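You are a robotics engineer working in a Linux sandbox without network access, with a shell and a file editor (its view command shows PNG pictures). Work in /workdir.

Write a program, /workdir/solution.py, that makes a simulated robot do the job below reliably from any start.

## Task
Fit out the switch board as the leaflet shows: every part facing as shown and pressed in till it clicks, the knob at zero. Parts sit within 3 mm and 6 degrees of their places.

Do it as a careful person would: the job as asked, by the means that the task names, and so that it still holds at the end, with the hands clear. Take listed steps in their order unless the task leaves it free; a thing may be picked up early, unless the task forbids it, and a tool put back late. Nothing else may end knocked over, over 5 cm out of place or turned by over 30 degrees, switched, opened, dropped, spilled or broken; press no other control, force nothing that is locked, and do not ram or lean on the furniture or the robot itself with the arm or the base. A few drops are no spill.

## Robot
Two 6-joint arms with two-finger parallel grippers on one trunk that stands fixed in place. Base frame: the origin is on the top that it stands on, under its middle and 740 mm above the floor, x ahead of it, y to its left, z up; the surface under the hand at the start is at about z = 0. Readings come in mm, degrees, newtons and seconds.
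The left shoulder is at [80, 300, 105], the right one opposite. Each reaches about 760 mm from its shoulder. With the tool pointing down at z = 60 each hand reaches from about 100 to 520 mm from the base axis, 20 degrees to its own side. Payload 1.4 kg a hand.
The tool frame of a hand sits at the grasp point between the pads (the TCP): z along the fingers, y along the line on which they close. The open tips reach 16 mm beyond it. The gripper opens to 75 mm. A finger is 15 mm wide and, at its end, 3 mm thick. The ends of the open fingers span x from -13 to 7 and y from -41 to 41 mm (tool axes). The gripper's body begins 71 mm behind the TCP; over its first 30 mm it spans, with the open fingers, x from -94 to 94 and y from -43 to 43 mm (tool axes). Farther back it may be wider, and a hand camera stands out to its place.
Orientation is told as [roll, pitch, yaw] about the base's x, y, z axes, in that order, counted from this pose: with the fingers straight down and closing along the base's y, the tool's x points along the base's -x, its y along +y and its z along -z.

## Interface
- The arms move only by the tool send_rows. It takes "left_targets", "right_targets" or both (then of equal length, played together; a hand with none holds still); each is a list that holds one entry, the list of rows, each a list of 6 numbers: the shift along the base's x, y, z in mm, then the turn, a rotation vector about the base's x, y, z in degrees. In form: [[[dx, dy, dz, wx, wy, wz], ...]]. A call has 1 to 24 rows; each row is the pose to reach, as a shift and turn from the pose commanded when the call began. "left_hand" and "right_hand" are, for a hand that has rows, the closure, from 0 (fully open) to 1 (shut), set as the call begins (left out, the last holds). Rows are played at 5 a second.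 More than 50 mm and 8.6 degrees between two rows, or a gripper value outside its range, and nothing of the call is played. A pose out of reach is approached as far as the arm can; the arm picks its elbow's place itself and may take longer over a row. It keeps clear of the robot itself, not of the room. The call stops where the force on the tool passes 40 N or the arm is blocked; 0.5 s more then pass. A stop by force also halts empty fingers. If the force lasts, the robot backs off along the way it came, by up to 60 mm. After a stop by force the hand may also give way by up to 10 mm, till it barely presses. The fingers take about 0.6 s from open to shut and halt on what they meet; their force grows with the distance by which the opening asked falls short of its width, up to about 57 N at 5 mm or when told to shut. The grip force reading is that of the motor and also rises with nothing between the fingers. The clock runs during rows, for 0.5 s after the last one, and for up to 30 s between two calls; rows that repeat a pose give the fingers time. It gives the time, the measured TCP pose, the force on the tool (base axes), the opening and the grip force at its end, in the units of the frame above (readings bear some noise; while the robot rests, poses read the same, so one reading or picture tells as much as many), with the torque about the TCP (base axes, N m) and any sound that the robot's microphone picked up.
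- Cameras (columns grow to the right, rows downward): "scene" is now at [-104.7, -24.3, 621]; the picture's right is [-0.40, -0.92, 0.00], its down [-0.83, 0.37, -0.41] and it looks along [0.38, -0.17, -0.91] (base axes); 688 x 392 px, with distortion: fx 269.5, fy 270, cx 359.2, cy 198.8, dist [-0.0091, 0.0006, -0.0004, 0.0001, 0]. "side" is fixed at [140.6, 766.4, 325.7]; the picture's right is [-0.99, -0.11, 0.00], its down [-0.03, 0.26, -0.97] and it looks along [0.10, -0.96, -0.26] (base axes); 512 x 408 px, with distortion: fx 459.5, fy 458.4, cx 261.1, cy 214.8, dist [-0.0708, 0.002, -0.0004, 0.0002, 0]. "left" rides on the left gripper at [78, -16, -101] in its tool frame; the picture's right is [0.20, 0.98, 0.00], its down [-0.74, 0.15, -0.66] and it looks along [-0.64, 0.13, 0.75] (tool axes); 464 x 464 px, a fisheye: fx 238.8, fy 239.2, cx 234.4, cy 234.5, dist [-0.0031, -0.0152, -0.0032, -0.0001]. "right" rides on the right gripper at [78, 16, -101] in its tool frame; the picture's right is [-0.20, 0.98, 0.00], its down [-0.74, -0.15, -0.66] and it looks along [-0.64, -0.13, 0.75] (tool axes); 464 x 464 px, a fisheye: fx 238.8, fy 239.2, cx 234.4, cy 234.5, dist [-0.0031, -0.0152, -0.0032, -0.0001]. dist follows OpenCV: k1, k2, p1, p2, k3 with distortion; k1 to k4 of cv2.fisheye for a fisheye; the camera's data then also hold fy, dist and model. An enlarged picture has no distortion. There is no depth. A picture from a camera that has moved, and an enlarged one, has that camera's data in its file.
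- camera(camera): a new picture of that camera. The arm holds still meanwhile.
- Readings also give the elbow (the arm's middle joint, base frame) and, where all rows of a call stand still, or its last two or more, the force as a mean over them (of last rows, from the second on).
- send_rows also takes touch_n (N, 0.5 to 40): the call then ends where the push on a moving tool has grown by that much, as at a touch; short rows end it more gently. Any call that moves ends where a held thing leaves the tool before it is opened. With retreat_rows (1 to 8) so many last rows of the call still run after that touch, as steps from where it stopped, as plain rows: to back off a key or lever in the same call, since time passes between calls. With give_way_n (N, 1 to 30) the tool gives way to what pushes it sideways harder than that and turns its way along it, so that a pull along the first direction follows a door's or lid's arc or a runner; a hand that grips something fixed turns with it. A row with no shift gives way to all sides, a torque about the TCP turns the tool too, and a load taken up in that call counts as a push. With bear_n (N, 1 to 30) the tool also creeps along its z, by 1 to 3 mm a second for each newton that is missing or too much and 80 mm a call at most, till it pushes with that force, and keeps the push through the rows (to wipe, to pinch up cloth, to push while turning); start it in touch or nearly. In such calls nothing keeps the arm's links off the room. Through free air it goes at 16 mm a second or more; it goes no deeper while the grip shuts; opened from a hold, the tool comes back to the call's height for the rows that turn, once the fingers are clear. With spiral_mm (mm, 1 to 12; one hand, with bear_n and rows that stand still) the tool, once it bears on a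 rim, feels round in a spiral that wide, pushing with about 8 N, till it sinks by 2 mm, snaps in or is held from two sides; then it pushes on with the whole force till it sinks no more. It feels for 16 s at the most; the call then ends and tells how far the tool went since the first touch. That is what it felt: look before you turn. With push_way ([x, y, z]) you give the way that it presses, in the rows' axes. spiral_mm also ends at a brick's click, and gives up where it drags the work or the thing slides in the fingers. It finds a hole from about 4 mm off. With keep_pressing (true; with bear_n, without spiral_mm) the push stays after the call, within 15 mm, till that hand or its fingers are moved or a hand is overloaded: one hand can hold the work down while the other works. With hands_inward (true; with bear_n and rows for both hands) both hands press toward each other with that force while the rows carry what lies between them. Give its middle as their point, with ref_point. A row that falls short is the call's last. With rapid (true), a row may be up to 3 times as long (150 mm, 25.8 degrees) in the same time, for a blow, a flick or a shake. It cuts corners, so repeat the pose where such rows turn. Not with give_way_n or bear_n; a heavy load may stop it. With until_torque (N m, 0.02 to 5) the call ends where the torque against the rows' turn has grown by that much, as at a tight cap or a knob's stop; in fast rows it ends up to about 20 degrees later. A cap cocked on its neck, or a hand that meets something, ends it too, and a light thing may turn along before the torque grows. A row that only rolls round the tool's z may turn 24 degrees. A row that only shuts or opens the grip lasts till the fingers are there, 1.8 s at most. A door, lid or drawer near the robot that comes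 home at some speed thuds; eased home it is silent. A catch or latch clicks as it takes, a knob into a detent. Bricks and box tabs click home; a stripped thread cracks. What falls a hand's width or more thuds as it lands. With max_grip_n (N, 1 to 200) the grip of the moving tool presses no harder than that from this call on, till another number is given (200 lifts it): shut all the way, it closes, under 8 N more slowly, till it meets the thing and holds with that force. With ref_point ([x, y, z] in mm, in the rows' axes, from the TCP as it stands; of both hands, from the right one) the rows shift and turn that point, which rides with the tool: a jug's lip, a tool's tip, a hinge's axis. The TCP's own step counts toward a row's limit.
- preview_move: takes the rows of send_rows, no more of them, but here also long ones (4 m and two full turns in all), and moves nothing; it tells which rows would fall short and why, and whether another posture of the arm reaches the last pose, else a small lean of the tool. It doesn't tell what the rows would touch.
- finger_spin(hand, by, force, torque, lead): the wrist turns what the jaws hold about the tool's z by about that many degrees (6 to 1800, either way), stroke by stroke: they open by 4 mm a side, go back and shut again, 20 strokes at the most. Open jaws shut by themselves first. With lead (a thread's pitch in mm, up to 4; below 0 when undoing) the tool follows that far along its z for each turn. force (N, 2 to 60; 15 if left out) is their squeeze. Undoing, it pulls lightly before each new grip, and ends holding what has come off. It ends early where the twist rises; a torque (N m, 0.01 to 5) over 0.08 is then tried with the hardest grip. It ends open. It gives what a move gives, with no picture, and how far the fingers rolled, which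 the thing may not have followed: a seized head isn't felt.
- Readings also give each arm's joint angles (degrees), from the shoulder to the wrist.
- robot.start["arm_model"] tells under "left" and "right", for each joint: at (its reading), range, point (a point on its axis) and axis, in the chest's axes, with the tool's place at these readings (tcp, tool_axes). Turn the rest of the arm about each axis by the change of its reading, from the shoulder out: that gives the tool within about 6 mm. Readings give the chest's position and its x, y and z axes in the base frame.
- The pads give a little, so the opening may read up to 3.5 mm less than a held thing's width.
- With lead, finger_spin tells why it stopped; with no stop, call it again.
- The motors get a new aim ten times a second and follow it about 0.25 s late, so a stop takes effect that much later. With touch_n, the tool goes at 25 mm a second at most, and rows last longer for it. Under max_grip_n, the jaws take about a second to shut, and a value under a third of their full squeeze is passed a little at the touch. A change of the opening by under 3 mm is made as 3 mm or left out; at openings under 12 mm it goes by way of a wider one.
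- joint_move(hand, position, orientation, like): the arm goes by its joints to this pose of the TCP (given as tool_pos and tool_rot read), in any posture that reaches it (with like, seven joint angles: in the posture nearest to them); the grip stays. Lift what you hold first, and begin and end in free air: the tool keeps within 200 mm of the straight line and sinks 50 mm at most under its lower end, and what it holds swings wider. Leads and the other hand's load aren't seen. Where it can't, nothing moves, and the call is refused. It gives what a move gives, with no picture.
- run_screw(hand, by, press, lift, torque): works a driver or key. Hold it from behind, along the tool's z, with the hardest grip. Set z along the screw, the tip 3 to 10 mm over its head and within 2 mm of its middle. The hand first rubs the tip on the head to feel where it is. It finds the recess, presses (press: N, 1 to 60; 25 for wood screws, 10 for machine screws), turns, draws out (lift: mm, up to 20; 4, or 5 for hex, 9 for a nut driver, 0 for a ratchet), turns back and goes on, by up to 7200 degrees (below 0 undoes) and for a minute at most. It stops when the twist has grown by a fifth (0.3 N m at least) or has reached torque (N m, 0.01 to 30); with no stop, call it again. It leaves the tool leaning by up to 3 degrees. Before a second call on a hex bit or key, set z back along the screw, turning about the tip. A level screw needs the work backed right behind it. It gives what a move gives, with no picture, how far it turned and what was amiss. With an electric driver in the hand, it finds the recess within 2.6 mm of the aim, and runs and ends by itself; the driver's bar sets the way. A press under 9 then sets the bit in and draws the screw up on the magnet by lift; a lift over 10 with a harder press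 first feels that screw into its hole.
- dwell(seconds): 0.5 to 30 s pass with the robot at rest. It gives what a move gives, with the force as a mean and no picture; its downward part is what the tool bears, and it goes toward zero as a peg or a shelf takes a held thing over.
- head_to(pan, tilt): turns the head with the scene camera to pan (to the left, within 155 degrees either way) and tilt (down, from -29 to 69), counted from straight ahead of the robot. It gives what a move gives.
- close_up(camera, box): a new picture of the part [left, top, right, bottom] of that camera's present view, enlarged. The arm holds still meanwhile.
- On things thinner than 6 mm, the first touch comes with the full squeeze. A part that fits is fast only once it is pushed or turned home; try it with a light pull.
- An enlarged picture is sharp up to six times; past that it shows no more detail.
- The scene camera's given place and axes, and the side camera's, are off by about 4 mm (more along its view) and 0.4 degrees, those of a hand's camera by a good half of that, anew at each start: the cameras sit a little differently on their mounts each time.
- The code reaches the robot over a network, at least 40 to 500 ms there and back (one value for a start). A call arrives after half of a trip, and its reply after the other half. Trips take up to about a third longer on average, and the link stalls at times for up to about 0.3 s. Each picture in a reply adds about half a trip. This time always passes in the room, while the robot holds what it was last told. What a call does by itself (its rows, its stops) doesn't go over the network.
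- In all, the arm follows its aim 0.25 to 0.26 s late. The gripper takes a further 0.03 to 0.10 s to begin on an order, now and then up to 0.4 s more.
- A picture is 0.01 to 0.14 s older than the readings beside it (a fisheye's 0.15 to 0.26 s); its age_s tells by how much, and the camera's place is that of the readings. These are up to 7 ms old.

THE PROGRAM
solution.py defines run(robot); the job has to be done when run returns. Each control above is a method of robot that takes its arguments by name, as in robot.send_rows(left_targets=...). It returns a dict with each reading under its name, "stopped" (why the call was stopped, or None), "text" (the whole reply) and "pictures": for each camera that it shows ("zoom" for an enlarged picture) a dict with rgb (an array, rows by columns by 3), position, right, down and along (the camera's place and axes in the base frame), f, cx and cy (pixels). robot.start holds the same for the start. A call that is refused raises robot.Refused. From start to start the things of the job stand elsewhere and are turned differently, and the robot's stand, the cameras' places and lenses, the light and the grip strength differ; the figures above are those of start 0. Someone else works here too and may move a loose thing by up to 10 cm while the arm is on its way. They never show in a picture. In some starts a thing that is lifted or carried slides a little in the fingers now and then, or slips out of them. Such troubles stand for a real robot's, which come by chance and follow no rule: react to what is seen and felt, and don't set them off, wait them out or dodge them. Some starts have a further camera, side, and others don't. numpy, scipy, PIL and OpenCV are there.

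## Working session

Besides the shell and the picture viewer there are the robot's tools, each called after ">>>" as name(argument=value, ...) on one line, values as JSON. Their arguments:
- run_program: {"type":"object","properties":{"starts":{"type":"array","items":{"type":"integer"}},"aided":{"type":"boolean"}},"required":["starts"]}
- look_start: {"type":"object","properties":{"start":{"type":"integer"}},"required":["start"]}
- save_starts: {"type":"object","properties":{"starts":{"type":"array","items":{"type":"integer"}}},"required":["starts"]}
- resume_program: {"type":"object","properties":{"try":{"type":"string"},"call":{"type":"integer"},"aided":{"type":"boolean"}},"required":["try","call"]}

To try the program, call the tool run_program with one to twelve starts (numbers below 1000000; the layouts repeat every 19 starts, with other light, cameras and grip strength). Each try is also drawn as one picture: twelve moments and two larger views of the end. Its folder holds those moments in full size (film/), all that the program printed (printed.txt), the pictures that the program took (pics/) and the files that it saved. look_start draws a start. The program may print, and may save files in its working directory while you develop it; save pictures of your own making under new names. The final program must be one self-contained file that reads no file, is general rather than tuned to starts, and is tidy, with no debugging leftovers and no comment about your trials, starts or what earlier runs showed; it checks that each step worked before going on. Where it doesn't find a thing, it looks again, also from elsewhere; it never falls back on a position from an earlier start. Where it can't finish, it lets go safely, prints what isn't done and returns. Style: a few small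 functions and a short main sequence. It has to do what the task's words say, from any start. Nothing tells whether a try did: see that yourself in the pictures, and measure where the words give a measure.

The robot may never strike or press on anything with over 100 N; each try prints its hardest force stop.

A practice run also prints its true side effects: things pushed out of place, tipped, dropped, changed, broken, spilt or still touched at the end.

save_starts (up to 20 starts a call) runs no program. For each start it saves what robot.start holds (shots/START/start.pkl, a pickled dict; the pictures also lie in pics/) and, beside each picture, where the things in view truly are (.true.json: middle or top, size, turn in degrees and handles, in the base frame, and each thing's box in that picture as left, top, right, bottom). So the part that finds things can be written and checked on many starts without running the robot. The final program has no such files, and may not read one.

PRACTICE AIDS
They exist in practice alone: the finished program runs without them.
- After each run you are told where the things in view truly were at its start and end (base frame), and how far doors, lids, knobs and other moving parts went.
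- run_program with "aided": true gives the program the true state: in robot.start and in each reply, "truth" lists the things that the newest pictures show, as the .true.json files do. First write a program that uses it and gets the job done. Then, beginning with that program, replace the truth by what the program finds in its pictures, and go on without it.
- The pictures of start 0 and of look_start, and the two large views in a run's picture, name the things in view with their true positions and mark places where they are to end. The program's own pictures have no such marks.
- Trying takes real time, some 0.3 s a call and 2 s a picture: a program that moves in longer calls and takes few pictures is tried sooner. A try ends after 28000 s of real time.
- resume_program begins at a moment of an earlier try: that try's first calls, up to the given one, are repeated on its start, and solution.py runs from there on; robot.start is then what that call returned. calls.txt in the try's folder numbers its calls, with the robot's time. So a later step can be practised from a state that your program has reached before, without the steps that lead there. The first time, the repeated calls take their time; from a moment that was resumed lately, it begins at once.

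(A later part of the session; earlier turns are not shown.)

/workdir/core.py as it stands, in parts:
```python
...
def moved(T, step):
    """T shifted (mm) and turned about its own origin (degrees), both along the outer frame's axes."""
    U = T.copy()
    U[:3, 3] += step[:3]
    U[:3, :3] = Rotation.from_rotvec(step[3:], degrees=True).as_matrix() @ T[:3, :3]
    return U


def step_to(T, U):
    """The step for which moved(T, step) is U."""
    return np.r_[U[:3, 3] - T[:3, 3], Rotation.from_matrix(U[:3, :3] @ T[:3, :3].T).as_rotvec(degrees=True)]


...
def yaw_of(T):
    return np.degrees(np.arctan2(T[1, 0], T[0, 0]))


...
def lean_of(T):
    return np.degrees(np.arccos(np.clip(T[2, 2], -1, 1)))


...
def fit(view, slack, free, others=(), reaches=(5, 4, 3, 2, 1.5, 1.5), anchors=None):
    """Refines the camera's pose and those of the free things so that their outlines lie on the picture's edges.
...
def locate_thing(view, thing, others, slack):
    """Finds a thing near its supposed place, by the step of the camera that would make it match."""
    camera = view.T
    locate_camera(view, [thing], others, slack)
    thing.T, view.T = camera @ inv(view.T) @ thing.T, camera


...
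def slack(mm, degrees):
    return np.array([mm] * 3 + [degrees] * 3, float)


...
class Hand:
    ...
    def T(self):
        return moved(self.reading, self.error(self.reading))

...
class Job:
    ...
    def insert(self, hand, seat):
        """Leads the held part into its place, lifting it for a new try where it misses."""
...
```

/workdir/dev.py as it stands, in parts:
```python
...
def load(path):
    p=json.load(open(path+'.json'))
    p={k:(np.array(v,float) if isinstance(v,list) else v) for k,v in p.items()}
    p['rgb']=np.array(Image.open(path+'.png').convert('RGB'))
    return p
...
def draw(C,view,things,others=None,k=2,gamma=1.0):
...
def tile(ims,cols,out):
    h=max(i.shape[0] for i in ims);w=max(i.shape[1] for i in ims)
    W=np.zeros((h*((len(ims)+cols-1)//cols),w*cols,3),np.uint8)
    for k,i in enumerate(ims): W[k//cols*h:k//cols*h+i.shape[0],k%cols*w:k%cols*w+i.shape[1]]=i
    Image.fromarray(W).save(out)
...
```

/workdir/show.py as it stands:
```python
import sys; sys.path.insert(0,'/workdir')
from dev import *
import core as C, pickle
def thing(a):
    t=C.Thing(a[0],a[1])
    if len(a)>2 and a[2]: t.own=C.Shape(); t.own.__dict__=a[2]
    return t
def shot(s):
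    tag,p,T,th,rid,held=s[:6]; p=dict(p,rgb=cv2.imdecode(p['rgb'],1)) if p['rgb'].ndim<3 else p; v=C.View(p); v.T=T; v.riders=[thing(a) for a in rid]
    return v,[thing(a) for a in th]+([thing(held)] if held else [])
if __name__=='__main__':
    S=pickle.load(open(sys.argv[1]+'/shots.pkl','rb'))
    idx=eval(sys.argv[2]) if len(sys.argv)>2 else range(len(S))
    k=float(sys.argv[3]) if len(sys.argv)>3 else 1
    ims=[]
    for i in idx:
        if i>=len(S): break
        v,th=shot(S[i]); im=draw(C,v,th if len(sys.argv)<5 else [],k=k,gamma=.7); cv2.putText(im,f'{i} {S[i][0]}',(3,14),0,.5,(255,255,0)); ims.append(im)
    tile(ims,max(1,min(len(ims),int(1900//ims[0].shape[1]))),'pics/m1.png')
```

View /workdir/pics/m1.png

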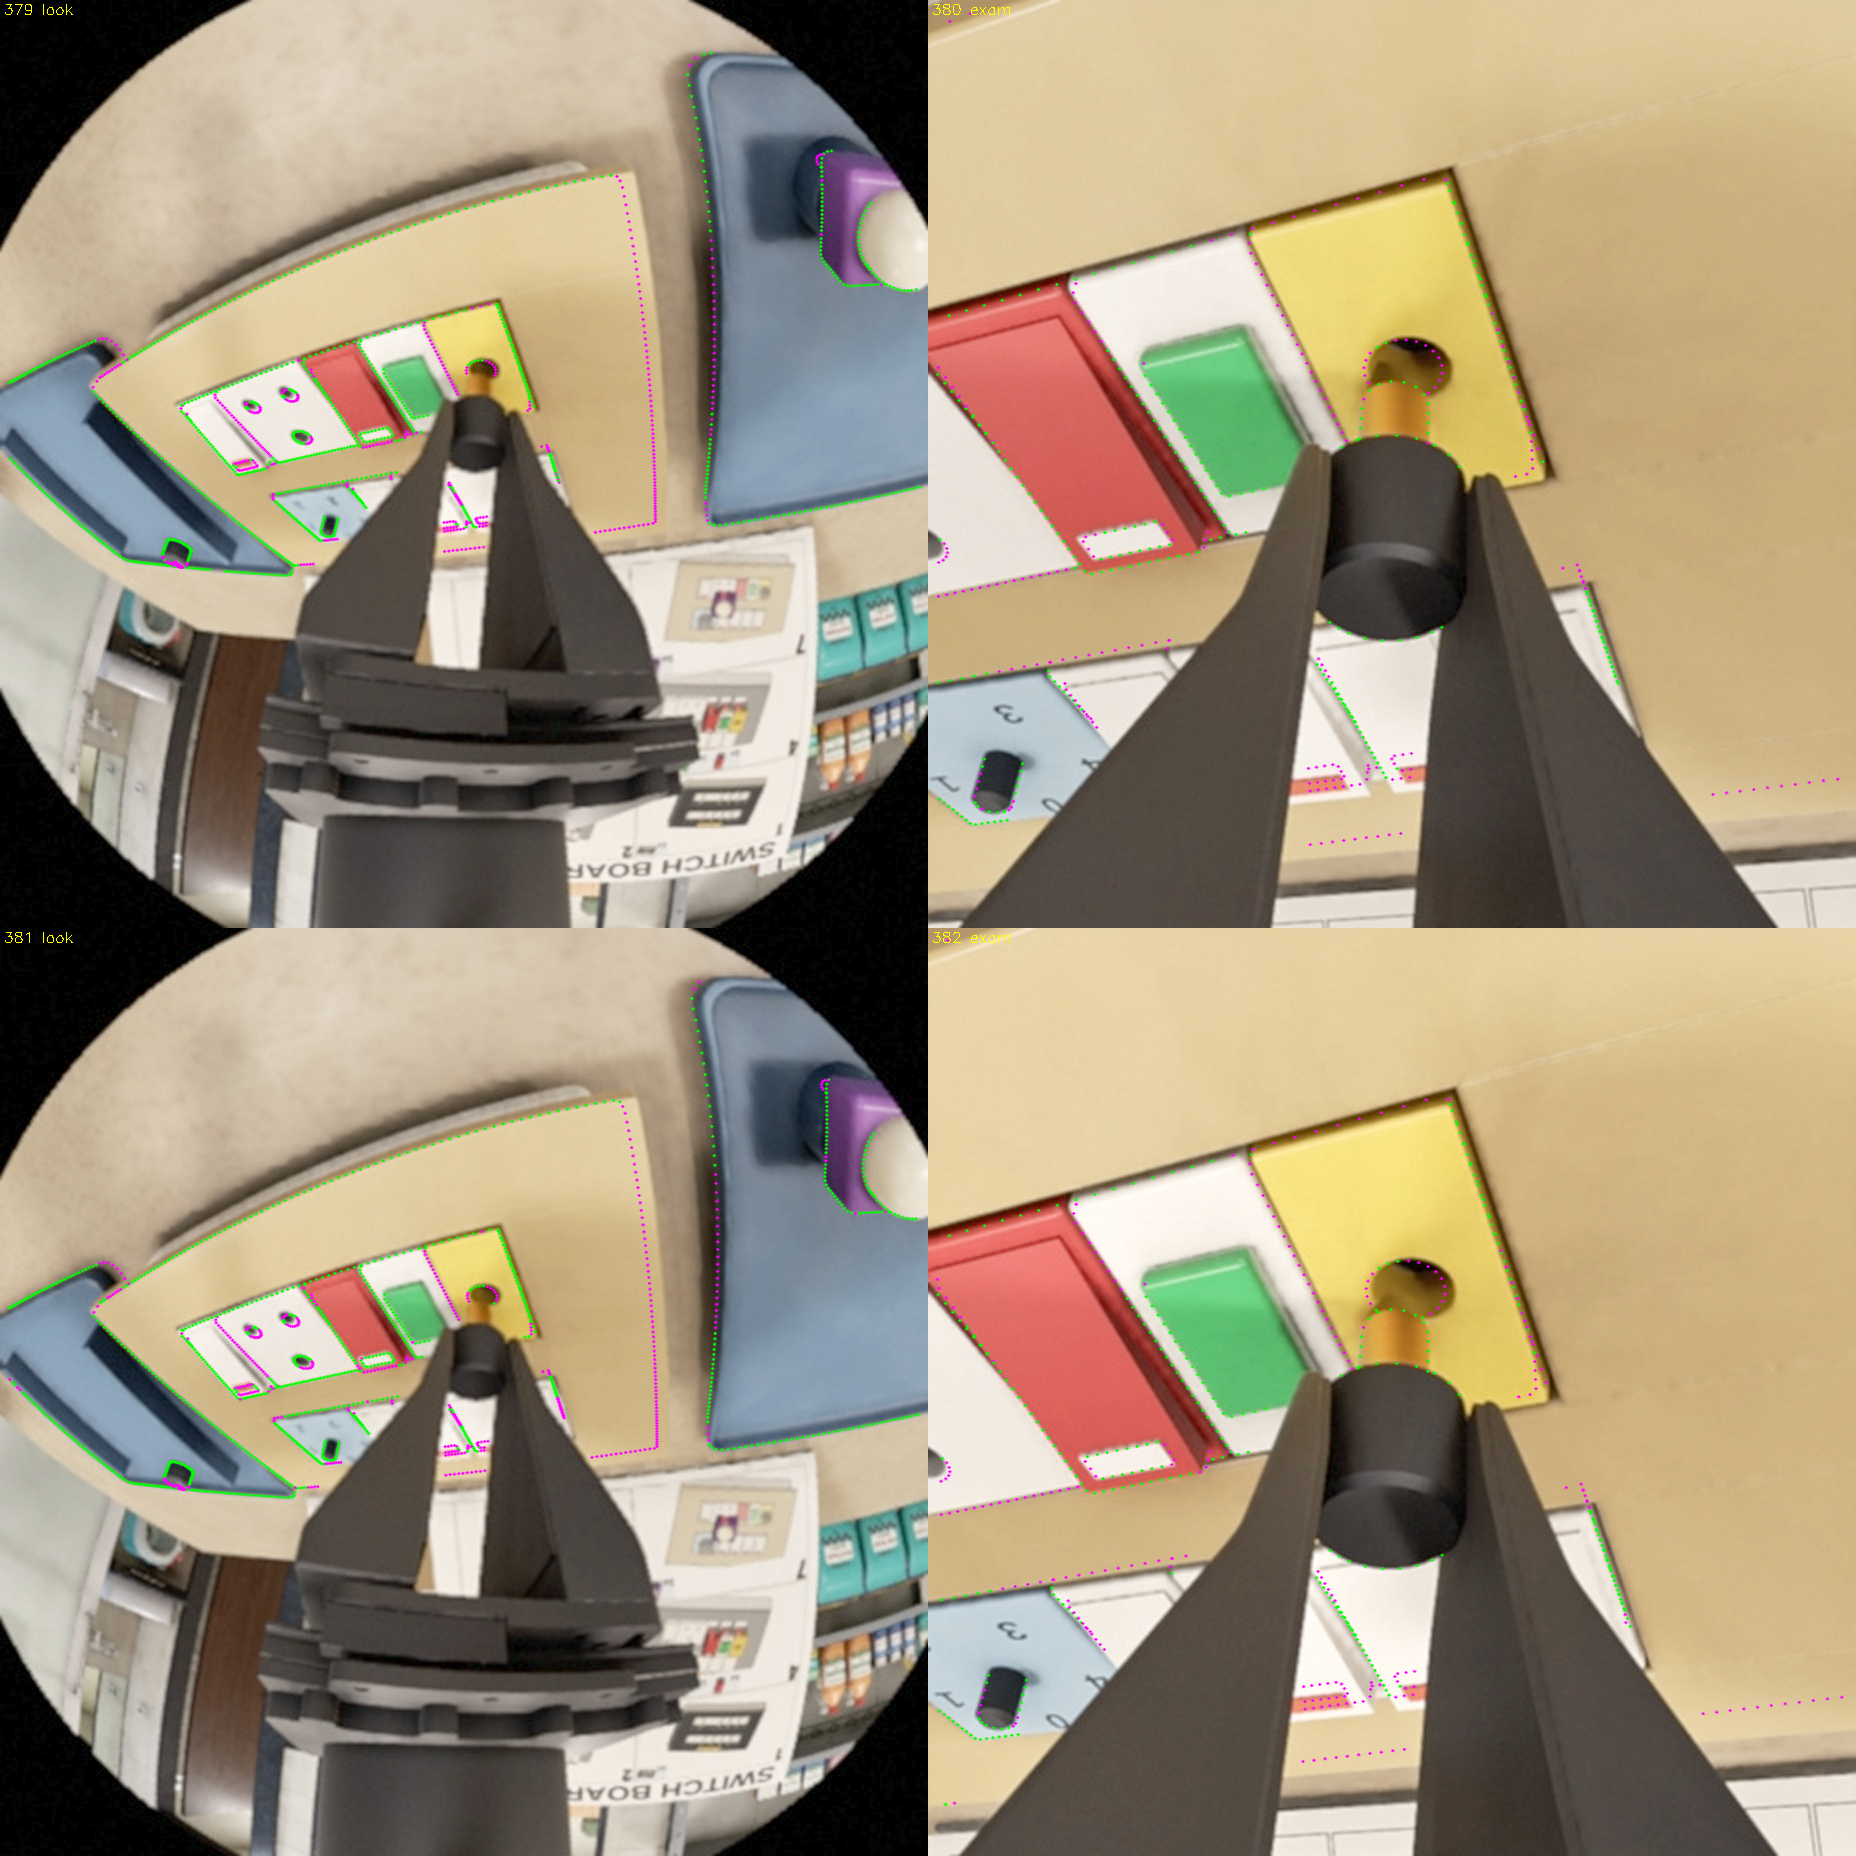

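```bash
cd /workdir && cat > /tmp/r1.py <<'E'
import sys; sys.path.insert(0,'/workdir')
from show import *
import numpy as np
np.set_printoptions(precision=2,suppress=True,linewidth=190)
S=pickle.load(open(sys.argv[1]+'/shots.pkl','rb'))
for i in eval(sys.argv[2]):
    v,th=shot(S[i])
    if S[i][0]!='look': continue
    box=[t for t in th if t.kind=='box'][0]; T0=box.T.copy()
    C.fit(v,C.FIXED,{t:C.FIXED for t in th},reaches=(2,)); m0=box.match
    rest=[t for t in th if t is not box]
    C.locate_thing(v,box,rest,C.slack(5,2))
    C.fit(v,C.FIXED,{box:C.slack(5,2)},rest,reaches=(8,8,6,5,4,3,2,2,1.5,1.5))
    print(i,round(m0,2),round(box.match,2),T0[:3,3],round(C.yaw_of(T0),1),round(C.lean_of(T0),2),C.step_to(T0,box.T),[(t.kind[:3],round(t.match,2),t.seen,t.T[2,3].round(1)) for t in rest if t.seen])
E
python3 /tmp/r1.py runs/025_start256 "list(range(190,226))+[379,381]"; sed -n 395,441p runs/025_start256/printed.txt | cut -c1-150
```

```text
190 0.73 0.73 [342.99  30.52  -0.32] -90.0 0.4 [ 0.02 -0.03  0.01 -0.02 -0.02  0.  ] [('tra', 0.71, 62, np.float64(-2.4)), ('cov', 0.95, 22, np.float64(24.8))]
192 0.67 0.66 [342.52  31.12  -0.34] -90.1 0.38 [-0.19  0.29  0.2   0.13  0.08  0.03] [('tra', 0.75, 69, np.float64(-2.4)), ('cov', 0.8, 200, np.float64(24.8))]
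193 0.71 0.7 [342.47  31.15  -0.34] -89.6 0.37 [-0.01  0.03  0.    0.02  0.01  0.01] [('tra', 0.72, 64, np.float64(-2.4)), ('cov', 0.97, 19, np.float64(24.8))]
194 0.65 0.66 [343.39  30.12  -0.45] -91.1 0.33 [ 1.96  8.85 -3.55  0.56  0.39  0.95] [('tra', 0.92, 167, np.float64(-1.4)), ('cov', 0.81, 543, np.float64(24.9)), ('kno', 0.83, 86, np.float64(4.5))]
195 0.0 0.0 [343.39  30.12  -0.45] -91.1 0.33 [ 0.  0.  0. -0.  0. -0.] [('tra', 0.92, 135, np.float64(-1.6)), ('cov', 0.88, 470, np.float64(25.0)), ('kno', 0.86, 70, np.float64(4.5))]
196 0.0 0.0 [343.39  30.12  -0.45] -91.1 0.33 [ 0.  0.  0.  0. -0. -0.] [('tra', 0.94, 127, np.float64(-1.7)), ('cov', 0.89, 455, np.float64(25.0)), ('kno', 0.86, 68, np.float64(4.6))]
198 0.8 0.8 [343.41  30.27  -0.44] -91.4 0.33 [-0.   -0.02  0.02 -0.   -0.01 -0.  ] [('tra', 0.22, 2, np.float64(-2.4)), ('lam', 0.37, 10, np.float64(7.2))]
200 0.83 0.83 [343.37  30.29  -0.43] -91.6 0.33 [ 0.    0.01 -0.01  0.   -0.   -0.  ] [('tra', 0.0, 1, np.float64(-2.4))]
202 0.83 0.83 [343.39  30.3   -0.44] -91.5 0.33 [ 0.01  0.01 -0.    0.   -0.   -0.  ] []
204 0.83 0.83 [343.04  30.51  -0.43] -90.1 0.33 [-0.  0.  0. -0.  0.  0.] [('tra', 0.93, 6, np.float64(-2.4))]
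206 0.79 0.78 [343.04  30.57  -0.44] -90.1 0.33 [ 0.   -0.02 -0.   -0.03 -0.01  0.01] [('tra', 0.88, 9, np.float64(-2.4))]
208 0.52 0.52 [342.95  30.44  -0.46] -90.1 0.33 [-0.01 -0.03 -0.01 -0.03  0.02 -0.01] [('tra', 0.55, 45, np.float64(-2.4))]
209 0.69 0.69 [343.17  29.17  -0.42] -89.6 0.34 [-0.01  0.04  0.02  0.07 -0.    0.  ] [('tra', 0.79, 57, np.float64(-2.5)), ('lam', 0.49, 94, np.float64(7.3))]
210 0.5 0.51 [344.3   28.1   -0.34] -90.5 0.46 [ 1.75 -4.69 -2.09 -0.67 -0.25 -0.03] [('tra', 0.87, 119, np.float64(-1.8)), ('tra', 0.75, 215, np.float64(-2.5)), ('kno', 0.56, 86, np.float64(4.5)), ('car', 0.81, 53, np.float64(5.6)), ('lam', 0.76, 166, np.float64(7.3))]
211 0.45 0.45 [345.01  27.09  -0.41] -90.4 0.43 [ 1.16 -3.6  -1.01 -0.18 -0.13  0.  ] [('tra', 0.86, 78, np.float64(-1.7)), ('tra', 0.78, 191, np.float64(-2.4)), ('kno', 0.64, 65, np.float64(4.5)), ('car', 0.7, 60, np.float64(5.5)), ('lam', 0.68, 172, np.float64(7.4))]
212 0.46 0.45 [345.06  26.25  -0.51] -90.3 0.42 [ 1.34 -3.8  -1.01 -0.19 -0.27 -0.04] [('tra', 0.86, 78, np.float64(-1.6)), ('tra', 0.79, 191, np.float64(-2.3)), ('kno', 0.64, 63, np.float64(4.4)), ('car', 0.69, 60, np.float64(5.5)), ('lam', 0.69, 171, np.float64(7.4))]
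213 0.4 0.4 [345.29  25.74  -0.56] -90.2 0.36 [-0.3  -0.24 -0.19 -0.03  0.26  0.01] [('tra', 0.85, 55, np.float64(-1.6)), ('tra', 0.81, 153, np.float64(-2.2)), ('kno', 0.63, 51, np.float64(4.4)), ('car', 0.68, 62, np.float64(5.4)), ('lam', 0.63, 136, np.float64(7.4))]
215 0.58 0.65 [345.45  25.95  -0.66] -90.0 0.61 [-3.26  1.62  1.81  0.27  0.27 -0.07] [('tra', 0.91, 166, np.float64(-1.7)), ('tra', 0.71, 123, np.float64(-2.0)), ('kno', 0.5, 86, np.float64(4.4)), ('lam', 0.7, 115, np.float64(7.4))]
217 0.6 0.59 [344.78  24.13  -0.71] -90.0 0.91 [-3.24  2.62  2.52  0.66  0.7  -0.62] [('tra', 0.89, 132, np.float64(-1.7)), ('tra', 0.63, 122, np.float64(-2.0)), ('kno', 0.48, 86, np.float64(4.4)), ('lam', 0.64, 105, np.float64(7.5))]
219 0.61 0.6 [344.31  23.52  -0.79] -90.0 1.06 [-0.2  -0.42 -0.51 -0.24  0.34 -0.11] [('tra', 0.87, 143, np.float64(-1.7)), ('tra', 0.68, 120, np.float64(-1.9)), ('kno', 0.5, 86, np.float64(4.4)), ('lam', 0.64, 99, np.float64(7.5))]
221 0.62 0.61 [344.16  23.25  -0.87] -90.0 1.18 [-0.13 -0.21 -0.26 -0.13  0.21 -0.04] [('tra', 0.87, 138, np.float64(-1.7)), ('tra', 0.63, 117, np.float64(-1.9)), ('kno', 0.48, 86, np.float64(4.4)), ('lam', 0.67, 94, np.float64(7.5))]
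223 0.61 0.6 [344.05  23.19  -0.98] -90.0 1.25 [-0.04 -0.19 -0.23 -0.11  0.13 -0.03] [('tra', 0.87, 153, np.float64(-1.7)), ('tra', 0.63, 116, np.float64(-1.9)), ('kno', 0.51, 86, np.float64(4.5)), ('lam', 0.7, 94, np.float64(7.5))]
225 0.61 0.61 [344.08  23.44  -1.07] -90.0 1.29 [ 0.05 -0.12 -0.13 -0.06  0.01 -0.01] [('tra', 0.88, 141, np.float64(-1.7)), ('tra', 0.66, 117, np.float64(-1.8)), ('kno', 0.5, 86, np.float64(4.5)), ('lam', 0.69, 95, np.float64(7.6))]
379 0.61 0.6 [346.8   26.06  -3.41] -91.0 1.83 [ 0.01 -0.04 -0.04 -0.02  0.01  0.  ] [('tra', 0.89, 147, np.float64(-1.7)), ('tra', 0.68, 111, np.float64(-1.4)), ('kno', 0.6, 86, np.float64(4.7)), ('lam', 0.78, 89, np.float64(9.2))]
381 0.61 0.6 [346.84  25.97  -3.35] -91.0 1.85 [-0.05  0.01  0.02  0.    0.03 -0.01] [('tra', 0.88, 153, np.float64(-1.8)), ('tra', 0.7, 108, np.float64(-1.4)), ('kno', 0.58, 88, np.float64(4.7)), ('lam', 0.78, 85, np.float64(9.2))]
    #191 examine 0.8 [-0.57  0.12  0.43 -0.18 -0.58 -0.1 ] cam [-0.03 -0.05 -0.22] sq [ 0.47 -0.53 -0.3 ]
   insert [ 0.2   0.04 11.06  0.65 -0.06 -0.19] ('box', 0.69, 476)
    #192 look 0.69 [-0.57  0.65 -1.33 -0.1  -0.07 -0.03]
   lies True [ 0.19  1.3   1.65  1.55 -1.06 -0.44]
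  press
    #193 look 0.71 [-0.06 -0.14  0.02 -0.24 -0.34  0.16]
   align [-0.53 -0.94  0.38  0.29  0.49  0.14] ('box', 0.7, 915)
   push 10 True [ 2.57 -2.48  1.02] [-0.2  0.5 11.2]
   >> 655.8 heard: snap
   push 15 True [ 3.16 -2.21  2.64] [ 0.2 -0.5 14.8]
   clicks 1 left 14 [0.6 1.5 1. ]
PART cover 0 0 t 659.3
  pick right 14 0 [ 341.02 -249.62   24.82] opening 39.5
    #194 look 0.8 [-1.03 -3.76  2.04 -0.31  0.11 -0.03]
   approach [  1.5    0.67 -64.55   0.04   0.27   0.37] ('cover', 0.81, 543)
    #195 look 0.89 [-0.09  0.09  0.16  0.22 -0.18  0.05]
   align [ 1.6   1.28  2.2   0.1  -0.15  0.12] ('cover', 0.89, 470)
    #196 look 0.89 [-0.04 -0.43  0.28 -0.02  0.06  0.  ]
   descend [-0.82  0.95  0.87  0.09 -0.09  0.15] ('cover', 0.89, 455)
   width 20.8
    #197 examine 0.66 [-0.06  0.22 -0.5   0.17  0.1  -0.23] cam [0.19 0.87 0.33] sq [ 0.22  0.17 -0.23]
    #198 look 0.79 [ 3.84 -1.86 -3.19 -0.35 -0.59 -0.99]
    #199 examine 0.68 [-0.08 -0.16  0.19 -0.1  -0.06  0.11] cam [ 0.18 -0.12 -0.  ] sq [ 0.06  0.06 -0.12]
   approach [  1.19   6.58 -20.59   1.3   -0.19   0.76] ('box', 0.82, 794)
    #200 look 0.83 [ 0.78 -0.59 -0.3   0.    0.2  -0.09]
    #201 examine 0.68 [ 0.05  0.02 -0.1   0.01  0.06 -0.  ] cam [ 0.15  0.08 -0.05] sq [ 0.08  0.07 -0.13]
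   align [ 1.66  1.08  0.85  0.44 -0.23  0.29] ('box', 0.83, 590)
    #202 look 0.83 [-0.27 -0.17  0.17  0.02 -0.07 -0.01]
    #203 examine 0.68 [-0.15  0.14  0.32  0.01 -0.09  0.13] cam [-0.02 -0.06 -0.06] sq [0.22 0.08 0.  ]
   align [-0.21  0.8  -0.24 -0.03  0.05  0.26] ('box', 0.83, 665)
    #204 look 0.83 [ 0.09 -0.17 -0.08 -0.06 -0.12  1.18]
    #205 examine 0.68 [ 0.14 -0.09 -0.31  0.04  0.08 -0.07] cam [ 0.03  0.06 -0.06] sq [ 0.13  0.13 -0.07]
   insert [-0.17  1.09 -0.19  0.09  0.1   0.28] ('box', 0.83, 564)
    #206 look 0.79 [-0.12 -0.06  0.25  0.14 -0.07  0.02]
    #207 examine 0.61 [-0.46 -0.28  0.45 -0.06 -0.16  0.4 ] cam [-0.  0.  0.] sq [-0.15  0.07  0.33]
   insert [ 0.28 -0.01  0.86 -0.42 -0.16  0.4 ] ('box', 0.78, 486)
    #208 look 0.52 [-1.01  0.83 -0.22  0.2  -0.23  1.03]
   lies True [ 1.24  0.59  2.06 -0.05  1.52 -0.09]
  press
    #209 look 0.68 [ 0.47 -1.99 -0.03  0.02  0.02  0.36]
   align [ 0.09  1.98 -1.35 -0.12  0.34  0.31] ('box', 0.69, 1218)
   push 10 True [-1.83  1.99  0.39] [-3.1 -2.5 11.3]
   push 15 True [-1.43  2.19  1.38] [-3.7 -1.8 15.5]
   >> 712.8 heard: snap
   push 20 True [-1.12  2.67  2.5 ] [-2.5 -1.1 19.1]
   clicks 1 right 14 [-0.6 -1.6  1.1]
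PART carrier -2.5 -1 t 716.4
```

```bash
cd /workdir && cat > /tmp/r2.py <<'E'
import sys; sys.path.insert(0,'/workdir')
from show import *
import numpy as np
np.set_printoptions(precision=2,suppress=True,linewidth=190)
S=pickle.load(open(sys.argv[1]+'/shots.pkl','rb'))
rng=np.random.default_rng(0)
ims=[]
for i in eval(sys.argv[2]):
    v,th=shot(S[i])
    box=[t for t in th if t.kind=='box'][0]; T0=box.T.copy()
    rest=[t for t in th if t is not box]
    res=[]
    for k in range(40):
        box.T=C.moved(T0,rng.normal(size=6)*[3,3,3,1.5,1.5,1])
        C.fit(v,C.FIXED,{box:C.slack(8,4)},rest,reaches=(10,8,8,6,5,4,3,2,2,1.5,1.5))
        res.append((box.match,box.T.copy()))
    res.sort(key=lambda r:-r[0])
    for m,T in res[:12:2]: print(i,round(m,2),C.step_to(T0,T),round(C.lean_of(T),2),T[:3,3])
    box.T=res[0][1]
    ims.append(draw(C,v,th,k=2,gamma=.7))
tile(ims,2,'pics/m1.png')
E
python3 /tmp/r2.py runs/025_start256 "[215,379]"
```

```text
215 0.65 [-3.21  1.58  1.77  0.26  0.26 -0.07] 0.41 [342.24  27.53   1.11]
215 0.65 [-3.27  1.62  1.82  0.27  0.26 -0.07] 0.39 [342.18  27.57   1.16]
215 0.65 [-3.27  1.63  1.83  0.28  0.26 -0.07] 0.39 [342.18  27.58   1.17]
215 0.65 [-3.27  1.63  1.82  0.28  0.26 -0.07] 0.39 [342.18  27.58   1.17]
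215 0.65 [-3.27  1.63  1.82  0.28  0.26 -0.07] 0.39 [342.18  27.58   1.16]
215 0.65 [-3.27  1.62  1.82  0.27  0.26 -0.07] 0.39 [342.18  27.57   1.16]
379 0.64 [-3.45  4.35  3.93  1.2  -0.4   0.37] 0.64 [343.36  30.4    0.52]
379 0.64 [-3.45  4.35  3.93  1.2  -0.4   0.37] 0.64 [343.35  30.41   0.52]
379 0.64 [-3.45  4.34  3.92  1.2  -0.4   0.36] 0.64 [343.36  30.39   0.52]
379 0.64 [-3.45  4.35  3.93  1.2  -0.4   0.37] 0.64 [343.35  30.41   0.53]
379 0.64 [-3.45  4.34  3.92  1.2  -0.4   0.36] 0.64 [343.36  30.4    0.52]
379 0.64 [-3.45  4.34  3.92  1.2  -0.4   0.36] 0.64 [343.36  30.39   0.52]
```

View /workdir/pics/m1.png

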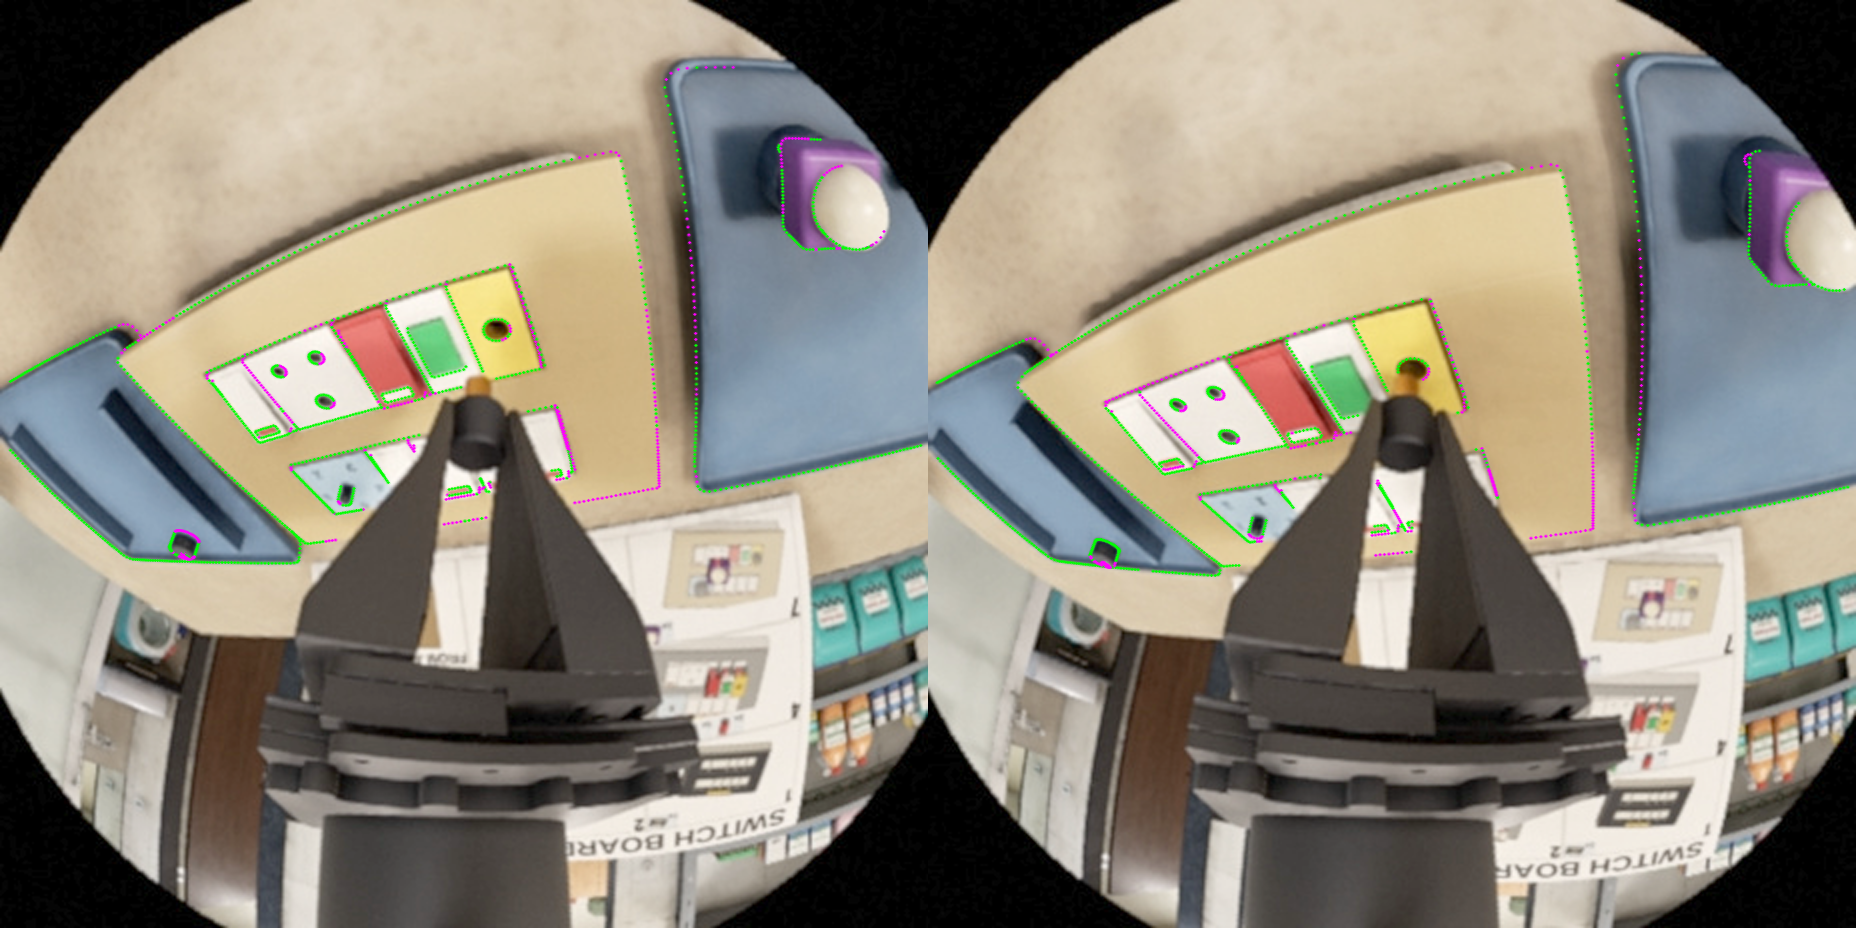

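```bash
cd /workdir && awk '/PART carrier/{f=1} f' runs/025_start258/printed.txt | cut -c1-170 | head -75
```

```text
PART carrier -2.5 -1 t 776.3
  NOT CLEAR left
  NOT CLEAR left
  pick left 14 -80 [227.37 237.09   5.47] opening 34.9
    #207 look 0.51 [-3.34 -2.85  0.54  0.11 -0.7   0.43]
   approach [  2.73   3.41 -74.6    0.67   1.8   -0.3 ] ('carrier', 0.77, 54)
    #208 look 0.51 [ 0.75 -0.57 -0.29  0.04 -0.25 -0.  ]
   align [-0.49  0.71  1.64 -0.14 -0.83 -0.06] ('carrier', 0.73, 60)
    #209 look 0.5 [-0.45  0.05  0.12  0.14  0.34  0.11]
   descend [-2.08  1.44 -6.35  0.61  1.19 -0.16] ('carrier', 0.76, 61)
    #210 look 0.53 [-0.57 -0.95  0.39  0.04  0.14 -0.02]
   descend [ 1.    0.1   2.96  0.04 -0.12  0.32] ('carrier', 0.72, 62)
   width 15.4
    #211 examine 0.89 [-0.18  0.16 -0.89  0.14 -1.96 -0.12] cam [-0.47 -0.42 -0.48] sq [ 0.16  0.16 -0.03]
    #212 look 0.65 [-1.49 -0.4  -0.42  0.53 -0.27 -0.59]
    #213 examine 0.9 [-0.17  0.03  0.2  -0.   -0.11  0.05] cam [ 0.39 -0.18 -0.15] sq [ 0.19  0.14 -0.03]
   approach [  2.67   2.86 -22.64  -0.27   0.02   0.99] ('box', 0.69, 637)
    #214 look 0.67 [ 0.45  0.48  0.59  0.07  0.1  -0.16]
    #215 examine 0.9 [0.09 0.02 0.01 0.05 0.31 0.07] cam [ 0.19 -0.22 -0.47] sq [ 0.22  0.17 -0.04]
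   align [-0.45 -0.37 -1.62  0.68 -0.43  0.35] ('box', 0.67, 488)
    #216 look 0.69 [-0.05  0.28  0.37  0.14 -0.09 -0.  ]
    #217 examine 0.87 [ 0.15 -0.02 -0.    0.07  0.5   0.07] cam [ 0.14 -0.1  -0.19] sq [ 0.2   0.23 -0.05]
   insert [-0.09  0.58 -1.97  0.26 -0.44  0.1 ] ('box', 0.74, 452)
    #218 look 0.68 [-0.48 -0.4   0.92  0.14 -0.08 -0.22]
    #219 examine 0.88 [ 0.27  0.25 -0.07 -0.67  0.8   0.32] cam [ 0.19 -0.11 -0.2 ] sq [ 0.44 -0.47  0.11]
   insert [ 0.58  0.67 -1.1  -0.35 -1.08  0.54] ('box', 0.73, 396)
    #220 look 0.66 [ 0.23  0.58 -0.35  0.01 -0.13  0.1 ]
    #221 examine 0.91 [-0.41 -0.17  0.09  0.5  -1.2  -0.15] cam [ 0.16 -0.15 -0.2 ] sq [ 0.27  0.04 -0.01]
   align [-1.28  0.42 -0.2   0.66  1.23 -0.19] ('box', 0.72, 474)
    #222 look 0.66 [-0.23  0.29  0.11  0.09 -0.13 -0.13]
    #223 examine 0.85 [ 0.14 -0.02 -0.08  0.05  0.25  0.09] cam [ 0.12 -0.18 -0.11] sq [ 0.25  0.07 -0.02]
   align [-0.09  0.49 -0.46  0.16 -0.03  0.25] ('box', 0.74, 467)
    #224 look 0.7 [-0.24 -0.01 -0.22  0.11  0.05 -0.14]
    #225 examine 0.86 [ 0.08 -0.02 -0.04 -0.01  0.21  0.1 ] cam [ 0.13 -0.12 -0.32] sq [ 0.23  0.04 -0.01]
   insert [ 0.73  0.08 -0.45  0.14 -0.44 -0.25] ('box', 0.74, 436)
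    #226 look 0.67 [-0.19  0.3   1.18  0.03 -0.06  0.02]
    #227 examine 0.88 [ 0.27  0.17 -0.05 -0.44  0.81  0.16] cam [ 0.21 -0.15 -0.17] sq [ 0.4  -0.41  0.1 ]
   insert [ 0.01 -0.56  2.73 -0.1  -0.71  0.32] ('box', 0.7, 382)
   push 10 True [ 2.21 -0.6   0.67] [ 2.5 -2.9 13.4]
   push 15 True [ 3.22 -1.01  1.5 ] [ 2.7 -1.7 16.5]
   push 20 True [ 4.75 -1.91  2.9 ] [ 1.5 -1.3 19.6]
   push 25 True [ 5.47 -2.42  4.13] [ 2.1 -0.5 23.1]
   relax [ 1.5 -1.6 31. ]
   clicks 0 left 14 [-1.3  2.9 -1.5]
MISHAP 846.9 the carrier doesn't click
the carrier doesn't click
    #228 look 0.29 [0. 0. 0. 0. 0. 0.]
MISHAP 851.5 the box isn't where it was
the box isn't where it was
  SELECT tra:0.65 kno:0.84 tra:0.62 lam:0.61 | missing ['box'] | rest [(0.43, 'tray'), (0.18, 'knob'), (0.17, 'tray')]
  SELECT tra:0.65 tra:0.62 lam:0.61 kno:0.86 | missing ['box'] | rest [(0.52, 'tray'), (0.43, 'tray'), (0.41, 'tray')]
  SELECT lam:0.61 kno:0.86 tra:0.70 tra:0.65 | missing ['box'] | rest [(0.45, 'tray'), (0.43, 'tray'), (0.35, 'knob')]
    #229 look 0.36 [  6.07 -10.3    5.86  -1.51   2.06   0.19]
  SELECT lam:0.61 kno:0.86 tra:0.70 tra:0.65 | missing ['box'] | rest [(0.45, 'tray'), (0.43, 'tray'), (0.35, 'knob')]
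    #230 look 0.14 [0. 0. 0. 0. 0. 0.]
  SELECT kno:0.86 tra:0.70 tra:0.65 lam:0.61 | missing ['box'] | rest [(0.61, 'lamp'), (0.6, 'lamp'), (0.59, 'lamp')]
    #231 look 0.36 [-9.55 18.17 -1.16  2.8   0.02  0.82]
  SELECT kno:0.86 tra:0.70 tra:0.65 lam:0.61 | missing ['box'] | rest [(0.61, 'lamp'), (0.6, 'lamp'), (0.59, 'lamp')]
    #232 look 0.86 [-5.89 -2.11  3.73  0.03 -1.82  0.03]
  SELECT kno:0.86 tra:0.70 tra:0.65 lam:0.61 | missing ['box'] | rest [(0.61, 'lamp'), (0.6, 'lamp'), (0.59, 'lamp')]
    #233 look 0.7 [-1.67  3.2   0.89  0.69 -0.08  1.64]
  SELECT kno:0.86 tra:0.70 tra:0.65 lam:0.61 | missing ['box'] | rest [(0.61, 'lamp'), (0.6, 'lamp'), (0.59, 'lamp')]
    #234 look 0.5 [ 0.26  4.74 -6.01 -1.34  0.17  0.12]
  SELECT kno:0.86 tra:0.65 lam:0.61 tra:0.85 | missing ['box'] | rest [(0.61, 'lamp'), (0.6, 'lamp'), (0.59, 'lamp')]
MISHAP 1005.2 not found: box
not found: box
  SELECT tra:0.65 tra:0.50 kno:0.85 | missing ['box', 'lamp'] | rest [(0.42, 'tray'), (0.28, 'box'), (0.22, 'knob')]
  SELECT tra:0.65 tra:0.50 kno:0.86 | missing ['box', 'lamp'] | rest [(0.43, 'tray'), (0.42, 'tray'), (0.33, 'knob')]
  SELECT tra:0.50 kno:0.86 tra:0.69 | missing ['box', 'lamp'] | rest [(0.45, 'tray'), (0.43, 'tray'), (0.42, 'tray')]
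    #235 look 0.5 [  2.24 -10.23  -5.12  -4.42   1.47  -1.78]
  SELECT tra:0.50 kno:0.86 tra:0.69 | missing ['box', 'lamp'] | rest [(0.45, 'tray'), (0.43, 'tray'), (0.42, 'tray')]
    #236 look 0.61 [ 3.2   4.87  4.47  4.46 -0.71  1.69]
  SELECT tra:0.50 kno:0.86 tra:0.69 | missing ['box', 'lamp'] | rest [(0.45, 'tray'), (0.43, 'tray'), (0.42, 'tray')]
    #237 look 0.75 [ 5.85  5.95 -4.6  -0.41  0.05 -0.38]
  SELECT kno:0.86 tra:0.69 tra:0.56 | missing ['box', 'lamp'] | rest [(0.45, 'tray'), (0.43, 'tray'), (0.42, 'tray')]
```

```bash
cd /workdir && awk '/PART switch 2.5/{f=1} f' runs/025_start276/printed.txt | cut -c1-230 | head -60; grep SURVEY runs/025_start276/printed.txt | head -2
```

```text
PART switch 2.5 -1 t 350.8
  pick left 14 180 [386.91 178.51   4.1 ] opening 62.25
    #86 look 0.69 [-0.75  0.77  0.59 -0.42 -0.25  0.2 ]
   approach [ -0.65   3.42 -68.24   1.     0.48   0.62] ('switch', 0.66, 209)
    #87 look 0.7 [-0.18 -0.76 -0.54 -0.2   0.07 -0.1 ]
   align [ 0.36  0.35  0.31  0.29 -0.01  0.01] ('switch', 0.68, 204)
    #88 look 0.69 [ 0.29 -0.03  0.76  0.33 -0.04  0.21]
   descend [-1.08 -0.91 -0.77 -0.41  0.15 -0.11] ('switch', 0.67, 202)
   width 43.6
    #89 examine 0.73 [-0.64  0.44 -0.7  -0.21  0.02  0.12] cam [ 1.09 -1.02 -1.27] sq [ 0.44 -0.21  0.12]
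  relay [ 120. -105.]
    #90 look 0.72 [-0.63  0.57 -1.42  0.14  0.06 -0.37]
    #91 examine 0.72 [-0.04 -0.06  0.01  0.15 -0.03  0.09] cam [ 0.08 -0.09  0.13] sq [ 0.39 -0.07  0.22]
   approach [  4.23  -2.2  -65.08  -0.44  -0.06   1.21] None
    #92 look 0.65 [ 1.75  0.72  2.05 -0.11  0.66  0.51]
    #93 examine 0.67 [ 0.05  0.01  0.01  0.01  0.11 -0.04] cam [0.   0.   0.01] sq [ 0.4  -0.06  0.18]
   align [-1.06 -0.74 -2.64 -0.14 -0.51 -0.6 ] None
    #94 look 0.68 [-1.33 -1.8  -1.87  0.15 -0.5  -0.02]
  pick right 14 0 [ 120.28 -103.8     0.03] opening 62.25
    #95 look 0.7 [-1.24  0.46 -0.92 -0.92 -0.35 -0.31]
   approach [  5.67 -11.52 -72.34  -0.36   0.18   1.7 ] ('switch', 0.59, 203)
    #96 look 0.57 [ 0.84  0.37 -0.87  0.51  0.07  0.2 ]
MISHAP 403.7 the switch isn't where it was
the switch isn't where it was
  SELECT tra:0.78 tra:0.46 box:0.74 reg:0.89 kno:0.78 lam:0.61 soc:0.71 gey:0.69 pil:0.66 cov:0.60 fus:0.74 car:0.76 | missing ['switch'] | rest [(0.62, 'switch'), (0.61, 'switch'), (0.49, 'switch')]
  SELECT tra:0.78 tra:0.46 reg:0.89 kno:0.78 lam:0.61 soc:0.71 cov:0.60 fus:0.74 car:0.76 box:0.77 gey:0.73 pil:0.68 | missing ['switch'] | rest [(0.66, 'switch'), (0.63, 'switch'), (0.62, 'switch')]
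  SELECT tra:0.78 tra:0.46 reg:0.89 cov:0.60 fus:0.74 gey:0.73 kno:0.78 lam:0.62 car:0.76 pil:0.81 box:0.81 soc:0.74 | missing ['switch'] | rest [(0.66, 'switch'), (0.63, 'switch'), (0.62, 'switch')]
    #97 look 0.75 [ -8.8  -10.19  -3.79  -1.87   0.89   2.77]
  SELECT tra:0.78 tra:0.46 reg:0.89 cov:0.60 fus:0.74 gey:0.73 kno:0.78 lam:0.62 car:0.76 pil:0.81 box:0.81 soc:0.74 | missing ['switch'] | rest [(0.66, 'switch'), (0.63, 'switch'), (0.63, 'carrier')]
    #98 look 0.73 [ 4.74  4.11  1.46  0.58  0.77 -1.89]
  SELECT tra:0.78 tra:0.46 reg:0.89 cov:0.60 gey:0.73 kno:0.78 lam:0.62 pil:0.81 box:0.81 soc:0.74 fus:0.79 car:0.79 | missing ['switch'] | rest [(0.76, 'carrier'), (0.76, 'carrier'), (0.76, 'carrier')]
    #99 look 0.68 [2.05 1.74 2.53 0.81 0.29 0.11]
  SELECT tra:0.78 tra:0.46 reg:0.89 cov:0.60 gey:0.73 kno:0.78 pil:0.81 box:0.81 soc:0.74 fus:0.79 car:0.79 lam:0.66 | missing ['switch'] | rest [(0.76, 'carrier'), (0.76, 'carrier'), (0.76, 'carrier')]
    #100 look 0.82 [-1.89 -2.12  1.69  2.01  0.38  1.05]
  SELECT tra:0.78 tra:0.46 reg:0.89 gey:0.73 kno:0.78 pil:0.81 box:0.81 soc:0.74 fus:0.79 car:0.79 lam:0.66 cov:0.83 | missing ['switch'] | rest [(0.76, 'carrier'), (0.76, 'carrier'), (0.76, 'carrier')]
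    #101 look 0.73 [-1.56 -4.22 -0.53 -1.11  1.23  0.65]
  SELECT tra:0.78 tra:0.46 reg:0.89 gey:0.73 kno:0.78 pil:0.81 box:0.81 soc:0.74 fus:0.79 car:0.79 lam:0.66 cov:0.83 | missing ['switch'] | rest [(0.76, 'carrier'), (0.76, 'carrier'), (0.76, 'carrier')]
    #102 look 0.75 [ 1.18 -1.87 -2.33 -1.04 -0.34 -0.14]
  SELECT tra:0.78 tra:0.46 reg:0.89 gey:0.73 kno:0.78 pil:0.81 box:0.81 soc:0.74 fus:0.79 car:0.79 lam:0.66 cov:0.83 | missing ['switch'] | rest [(0.76, 'carrier'), (0.76, 'carrier'), (0.76, 'carrier')]
MISHAP 746.0 not found: switch
not found: switch
  SELECT tra:0.78 tra:0.46 box:0.73 reg:0.89 kno:0.79 soc:0.66 gey:0.72 pil:0.67 fus:0.74 car:0.73 lam:0.59 cov:0.61 | missing ['switch'] | rest [(0.65, 'switch'), (0.62, 'switch'), (0.46, 'switch')]
  SELECT tra:0.78 tra:0.46 reg:0.89 kno:0.79 fus:0.74 cov:0.61 box:0.74 soc:0.68 car:0.74 pil:0.67 lam:0.60 gey:0.72 | missing ['switch'] | rest [(0.65, 'switch'), (0.62, 'switch'), (0.62, 'switch')]
  SELECT tra:0.78 tra:0.46 reg:0.89 kno:0.79 fus:0.74 cov:0.61 gey:0.72 car:0.75 soc:0.75 pil:0.80 lam:0.61 box:0.77 | missing ['switch'] | rest [(0.65, 'switch'), (0.62, 'switch'), (0.62, 'switch')]
    #103 look 0.75 [-7.35 -9.19 -4.46 -2.22  1.29  2.57]
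  SELECT tra:0.78 tra:0.46 reg:0.89 kno:0.79 fus:0.74 cov:0.61 gey:0.72 car:0.75 soc:0.75 pil:0.80 lam:0.61 box:0.77 | missing ['switch'] | rest [(0.65, 'switch'), (0.62, 'switch'), (0.62, 'switch')]
    #104 look 0.74 [ 3.11  1.87  5.75  1.17  0.16 -1.67]
  SELECT tra:0.78 tra:0.46 reg:0.89 kno:0.79 fus:0.74 cov:0.61 gey:0.72 car:0.75 soc:0.75 pil:0.80 lam:0.61 box:0.77 | missing ['switch'] | rest [(0.65, 'switch'), (0.62, 'switch'), (0.62, 'switch')]
    #105 look 0.69 [ 1.11  4.04 -1.2   0.62  0.68 -0.22]
  SELECT tra:0.78 tra:0.46 reg:0.89 kno:0.79 fus:0.74 cov:0.61 gey:0.72 car:0.75 soc:0.75 pil:0.80 lam:0.61 box:0.77 | missing ['switch'] | rest [(0.71, 'carrier'), (0.65, 'switch'), (0.62, 'switch')]
    #106 look 0.82 [-1.22 -0.95  1.69  2.21  0.25  0.8 ]
  SELECT tra:0.78 tra:0.46 reg:0.89 kno:0.79 fus:0.74 gey:0.72 car:0.75 soc:0.75 pil:0.80 lam:0.61 box:0.77 cov:0.82 | missing ['switch'] | rest [(0.71, 'carrier'), (0.65, 'switch'), (0.62, 'switch')]
    #107 look 0.75 [-2.04 -5.26 -0.65 -1.42  1.09  0.92]
  SELECT tra:0.78 tra:0.46 reg:0.89 kno:0.79 fus:0.74 gey:0.72 car:0.75 soc:0.75 pil:0.80 lam:0.61 box:0.77 cov:0.82 | missing ['switch'] | rest [(0.71, 'carrier'), (0.65, 'switch'), (0.62, 'switch')]
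    #108 look 0.73 [ 1.4  -1.82 -2.64 -0.95 -0.31 -0.06]
  SELECT tra:0.78 tra:0.46 reg:0.89 kno:0.79 gey:0.72 car:0.75 soc:0.75 pil:0.80 box:0.77 cov:0.82 fus:0.74 lam:0.62 | missing ['switch'] | rest [(0.71, 'carrier'), (0.65, 'switch'), (0.62, 'switch')]
MISHAP 1101.5 not found: switch
not found: switch
  SELECT tra:0.78 tra:0.47 box:0.76 reg:0.85 kno:0.79 lam:0.60 soc:0.65 gey:0.72 pil:0.68 fus:0.74 car:0.73 cov:0.60 | missing ['switch'] | rest [(0.64, 'switch'), (0.6, 'switch'), (0.47, 'switch')]
  SELECT tra:0.78 tra:0.47 box:0.76 kno:0.79 gey:0.72 fus:0.74 cov:0.60 car:0.74 pil:0.69 soc:0.69 reg:0.89 lam:0.60 | missing ['switch'] | rest [(0.65, 'switch'), (0.65, 'switch'), (0.64, 'switch')]
  SURVEY 47.1 box(318,-194,-1;-92) tra(308,92,-0;91) tra(307,-485,0;97) reg(308,48,4;-90) kno(407,-477,4;-85) car(229,93,6;-90) fus(227,138,4;-89) gey(308,110,4;-90) swi(387,182,4;-90) swi(388,4,4;-90) swi(387,137,4;-90) swi(387,48,4;-90) swi(388,92,4;-90) pil(226,182,4;-89) soc(307,173,4;-89) cov(290,-489,24;-83) lam(228,21,6;-89)
  SURVEY 1480.3 box(317,-196,-1;-91) tra(306,91,-1;90) tra(307,-486,-0;97) reg(307,46,4;-90) car(292,17,6;-90) cov(289,-490,25;-83) pil(225,182,4;-90) kno(407,-478,4;-85) fus(226,137,4;-90) soc(306,172,4;-89) gey(306,109,4;-90) lam(226,20,6;-90) swi(573,-211,-0;-110)
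```

```bash
cd /workdir && python3 show.py runs/025_start276 "[93,94,95,96,100,102]" 1.35; grep -n -B2 -A6 '"t": 40[0-9]\| 39[0-9]\.\| 40[0-9]\.' runs/025_start276/calls.txt | cut -c1-250 | head -50
```

```text
246-246 387.5 s send_rows
247-247 387.6 s camera
248:248 390.0 s send_rows
249:249 395.4 s send_rows
250:250 395.5 s preview_move
251:251 400.7 s send_rows
252:252 400.8 s camera
253:253 403.7 s send_rows
254:254 403.8 s camera
255:255 406.2 s send_rows
256-256 411.3 s send_rows
257-257 412.3 s head_to
258-258 412.4 s camera
259-259 414.6 s close_up
260-260 423.7 s close_up
261-261 432.3 s close_up
```

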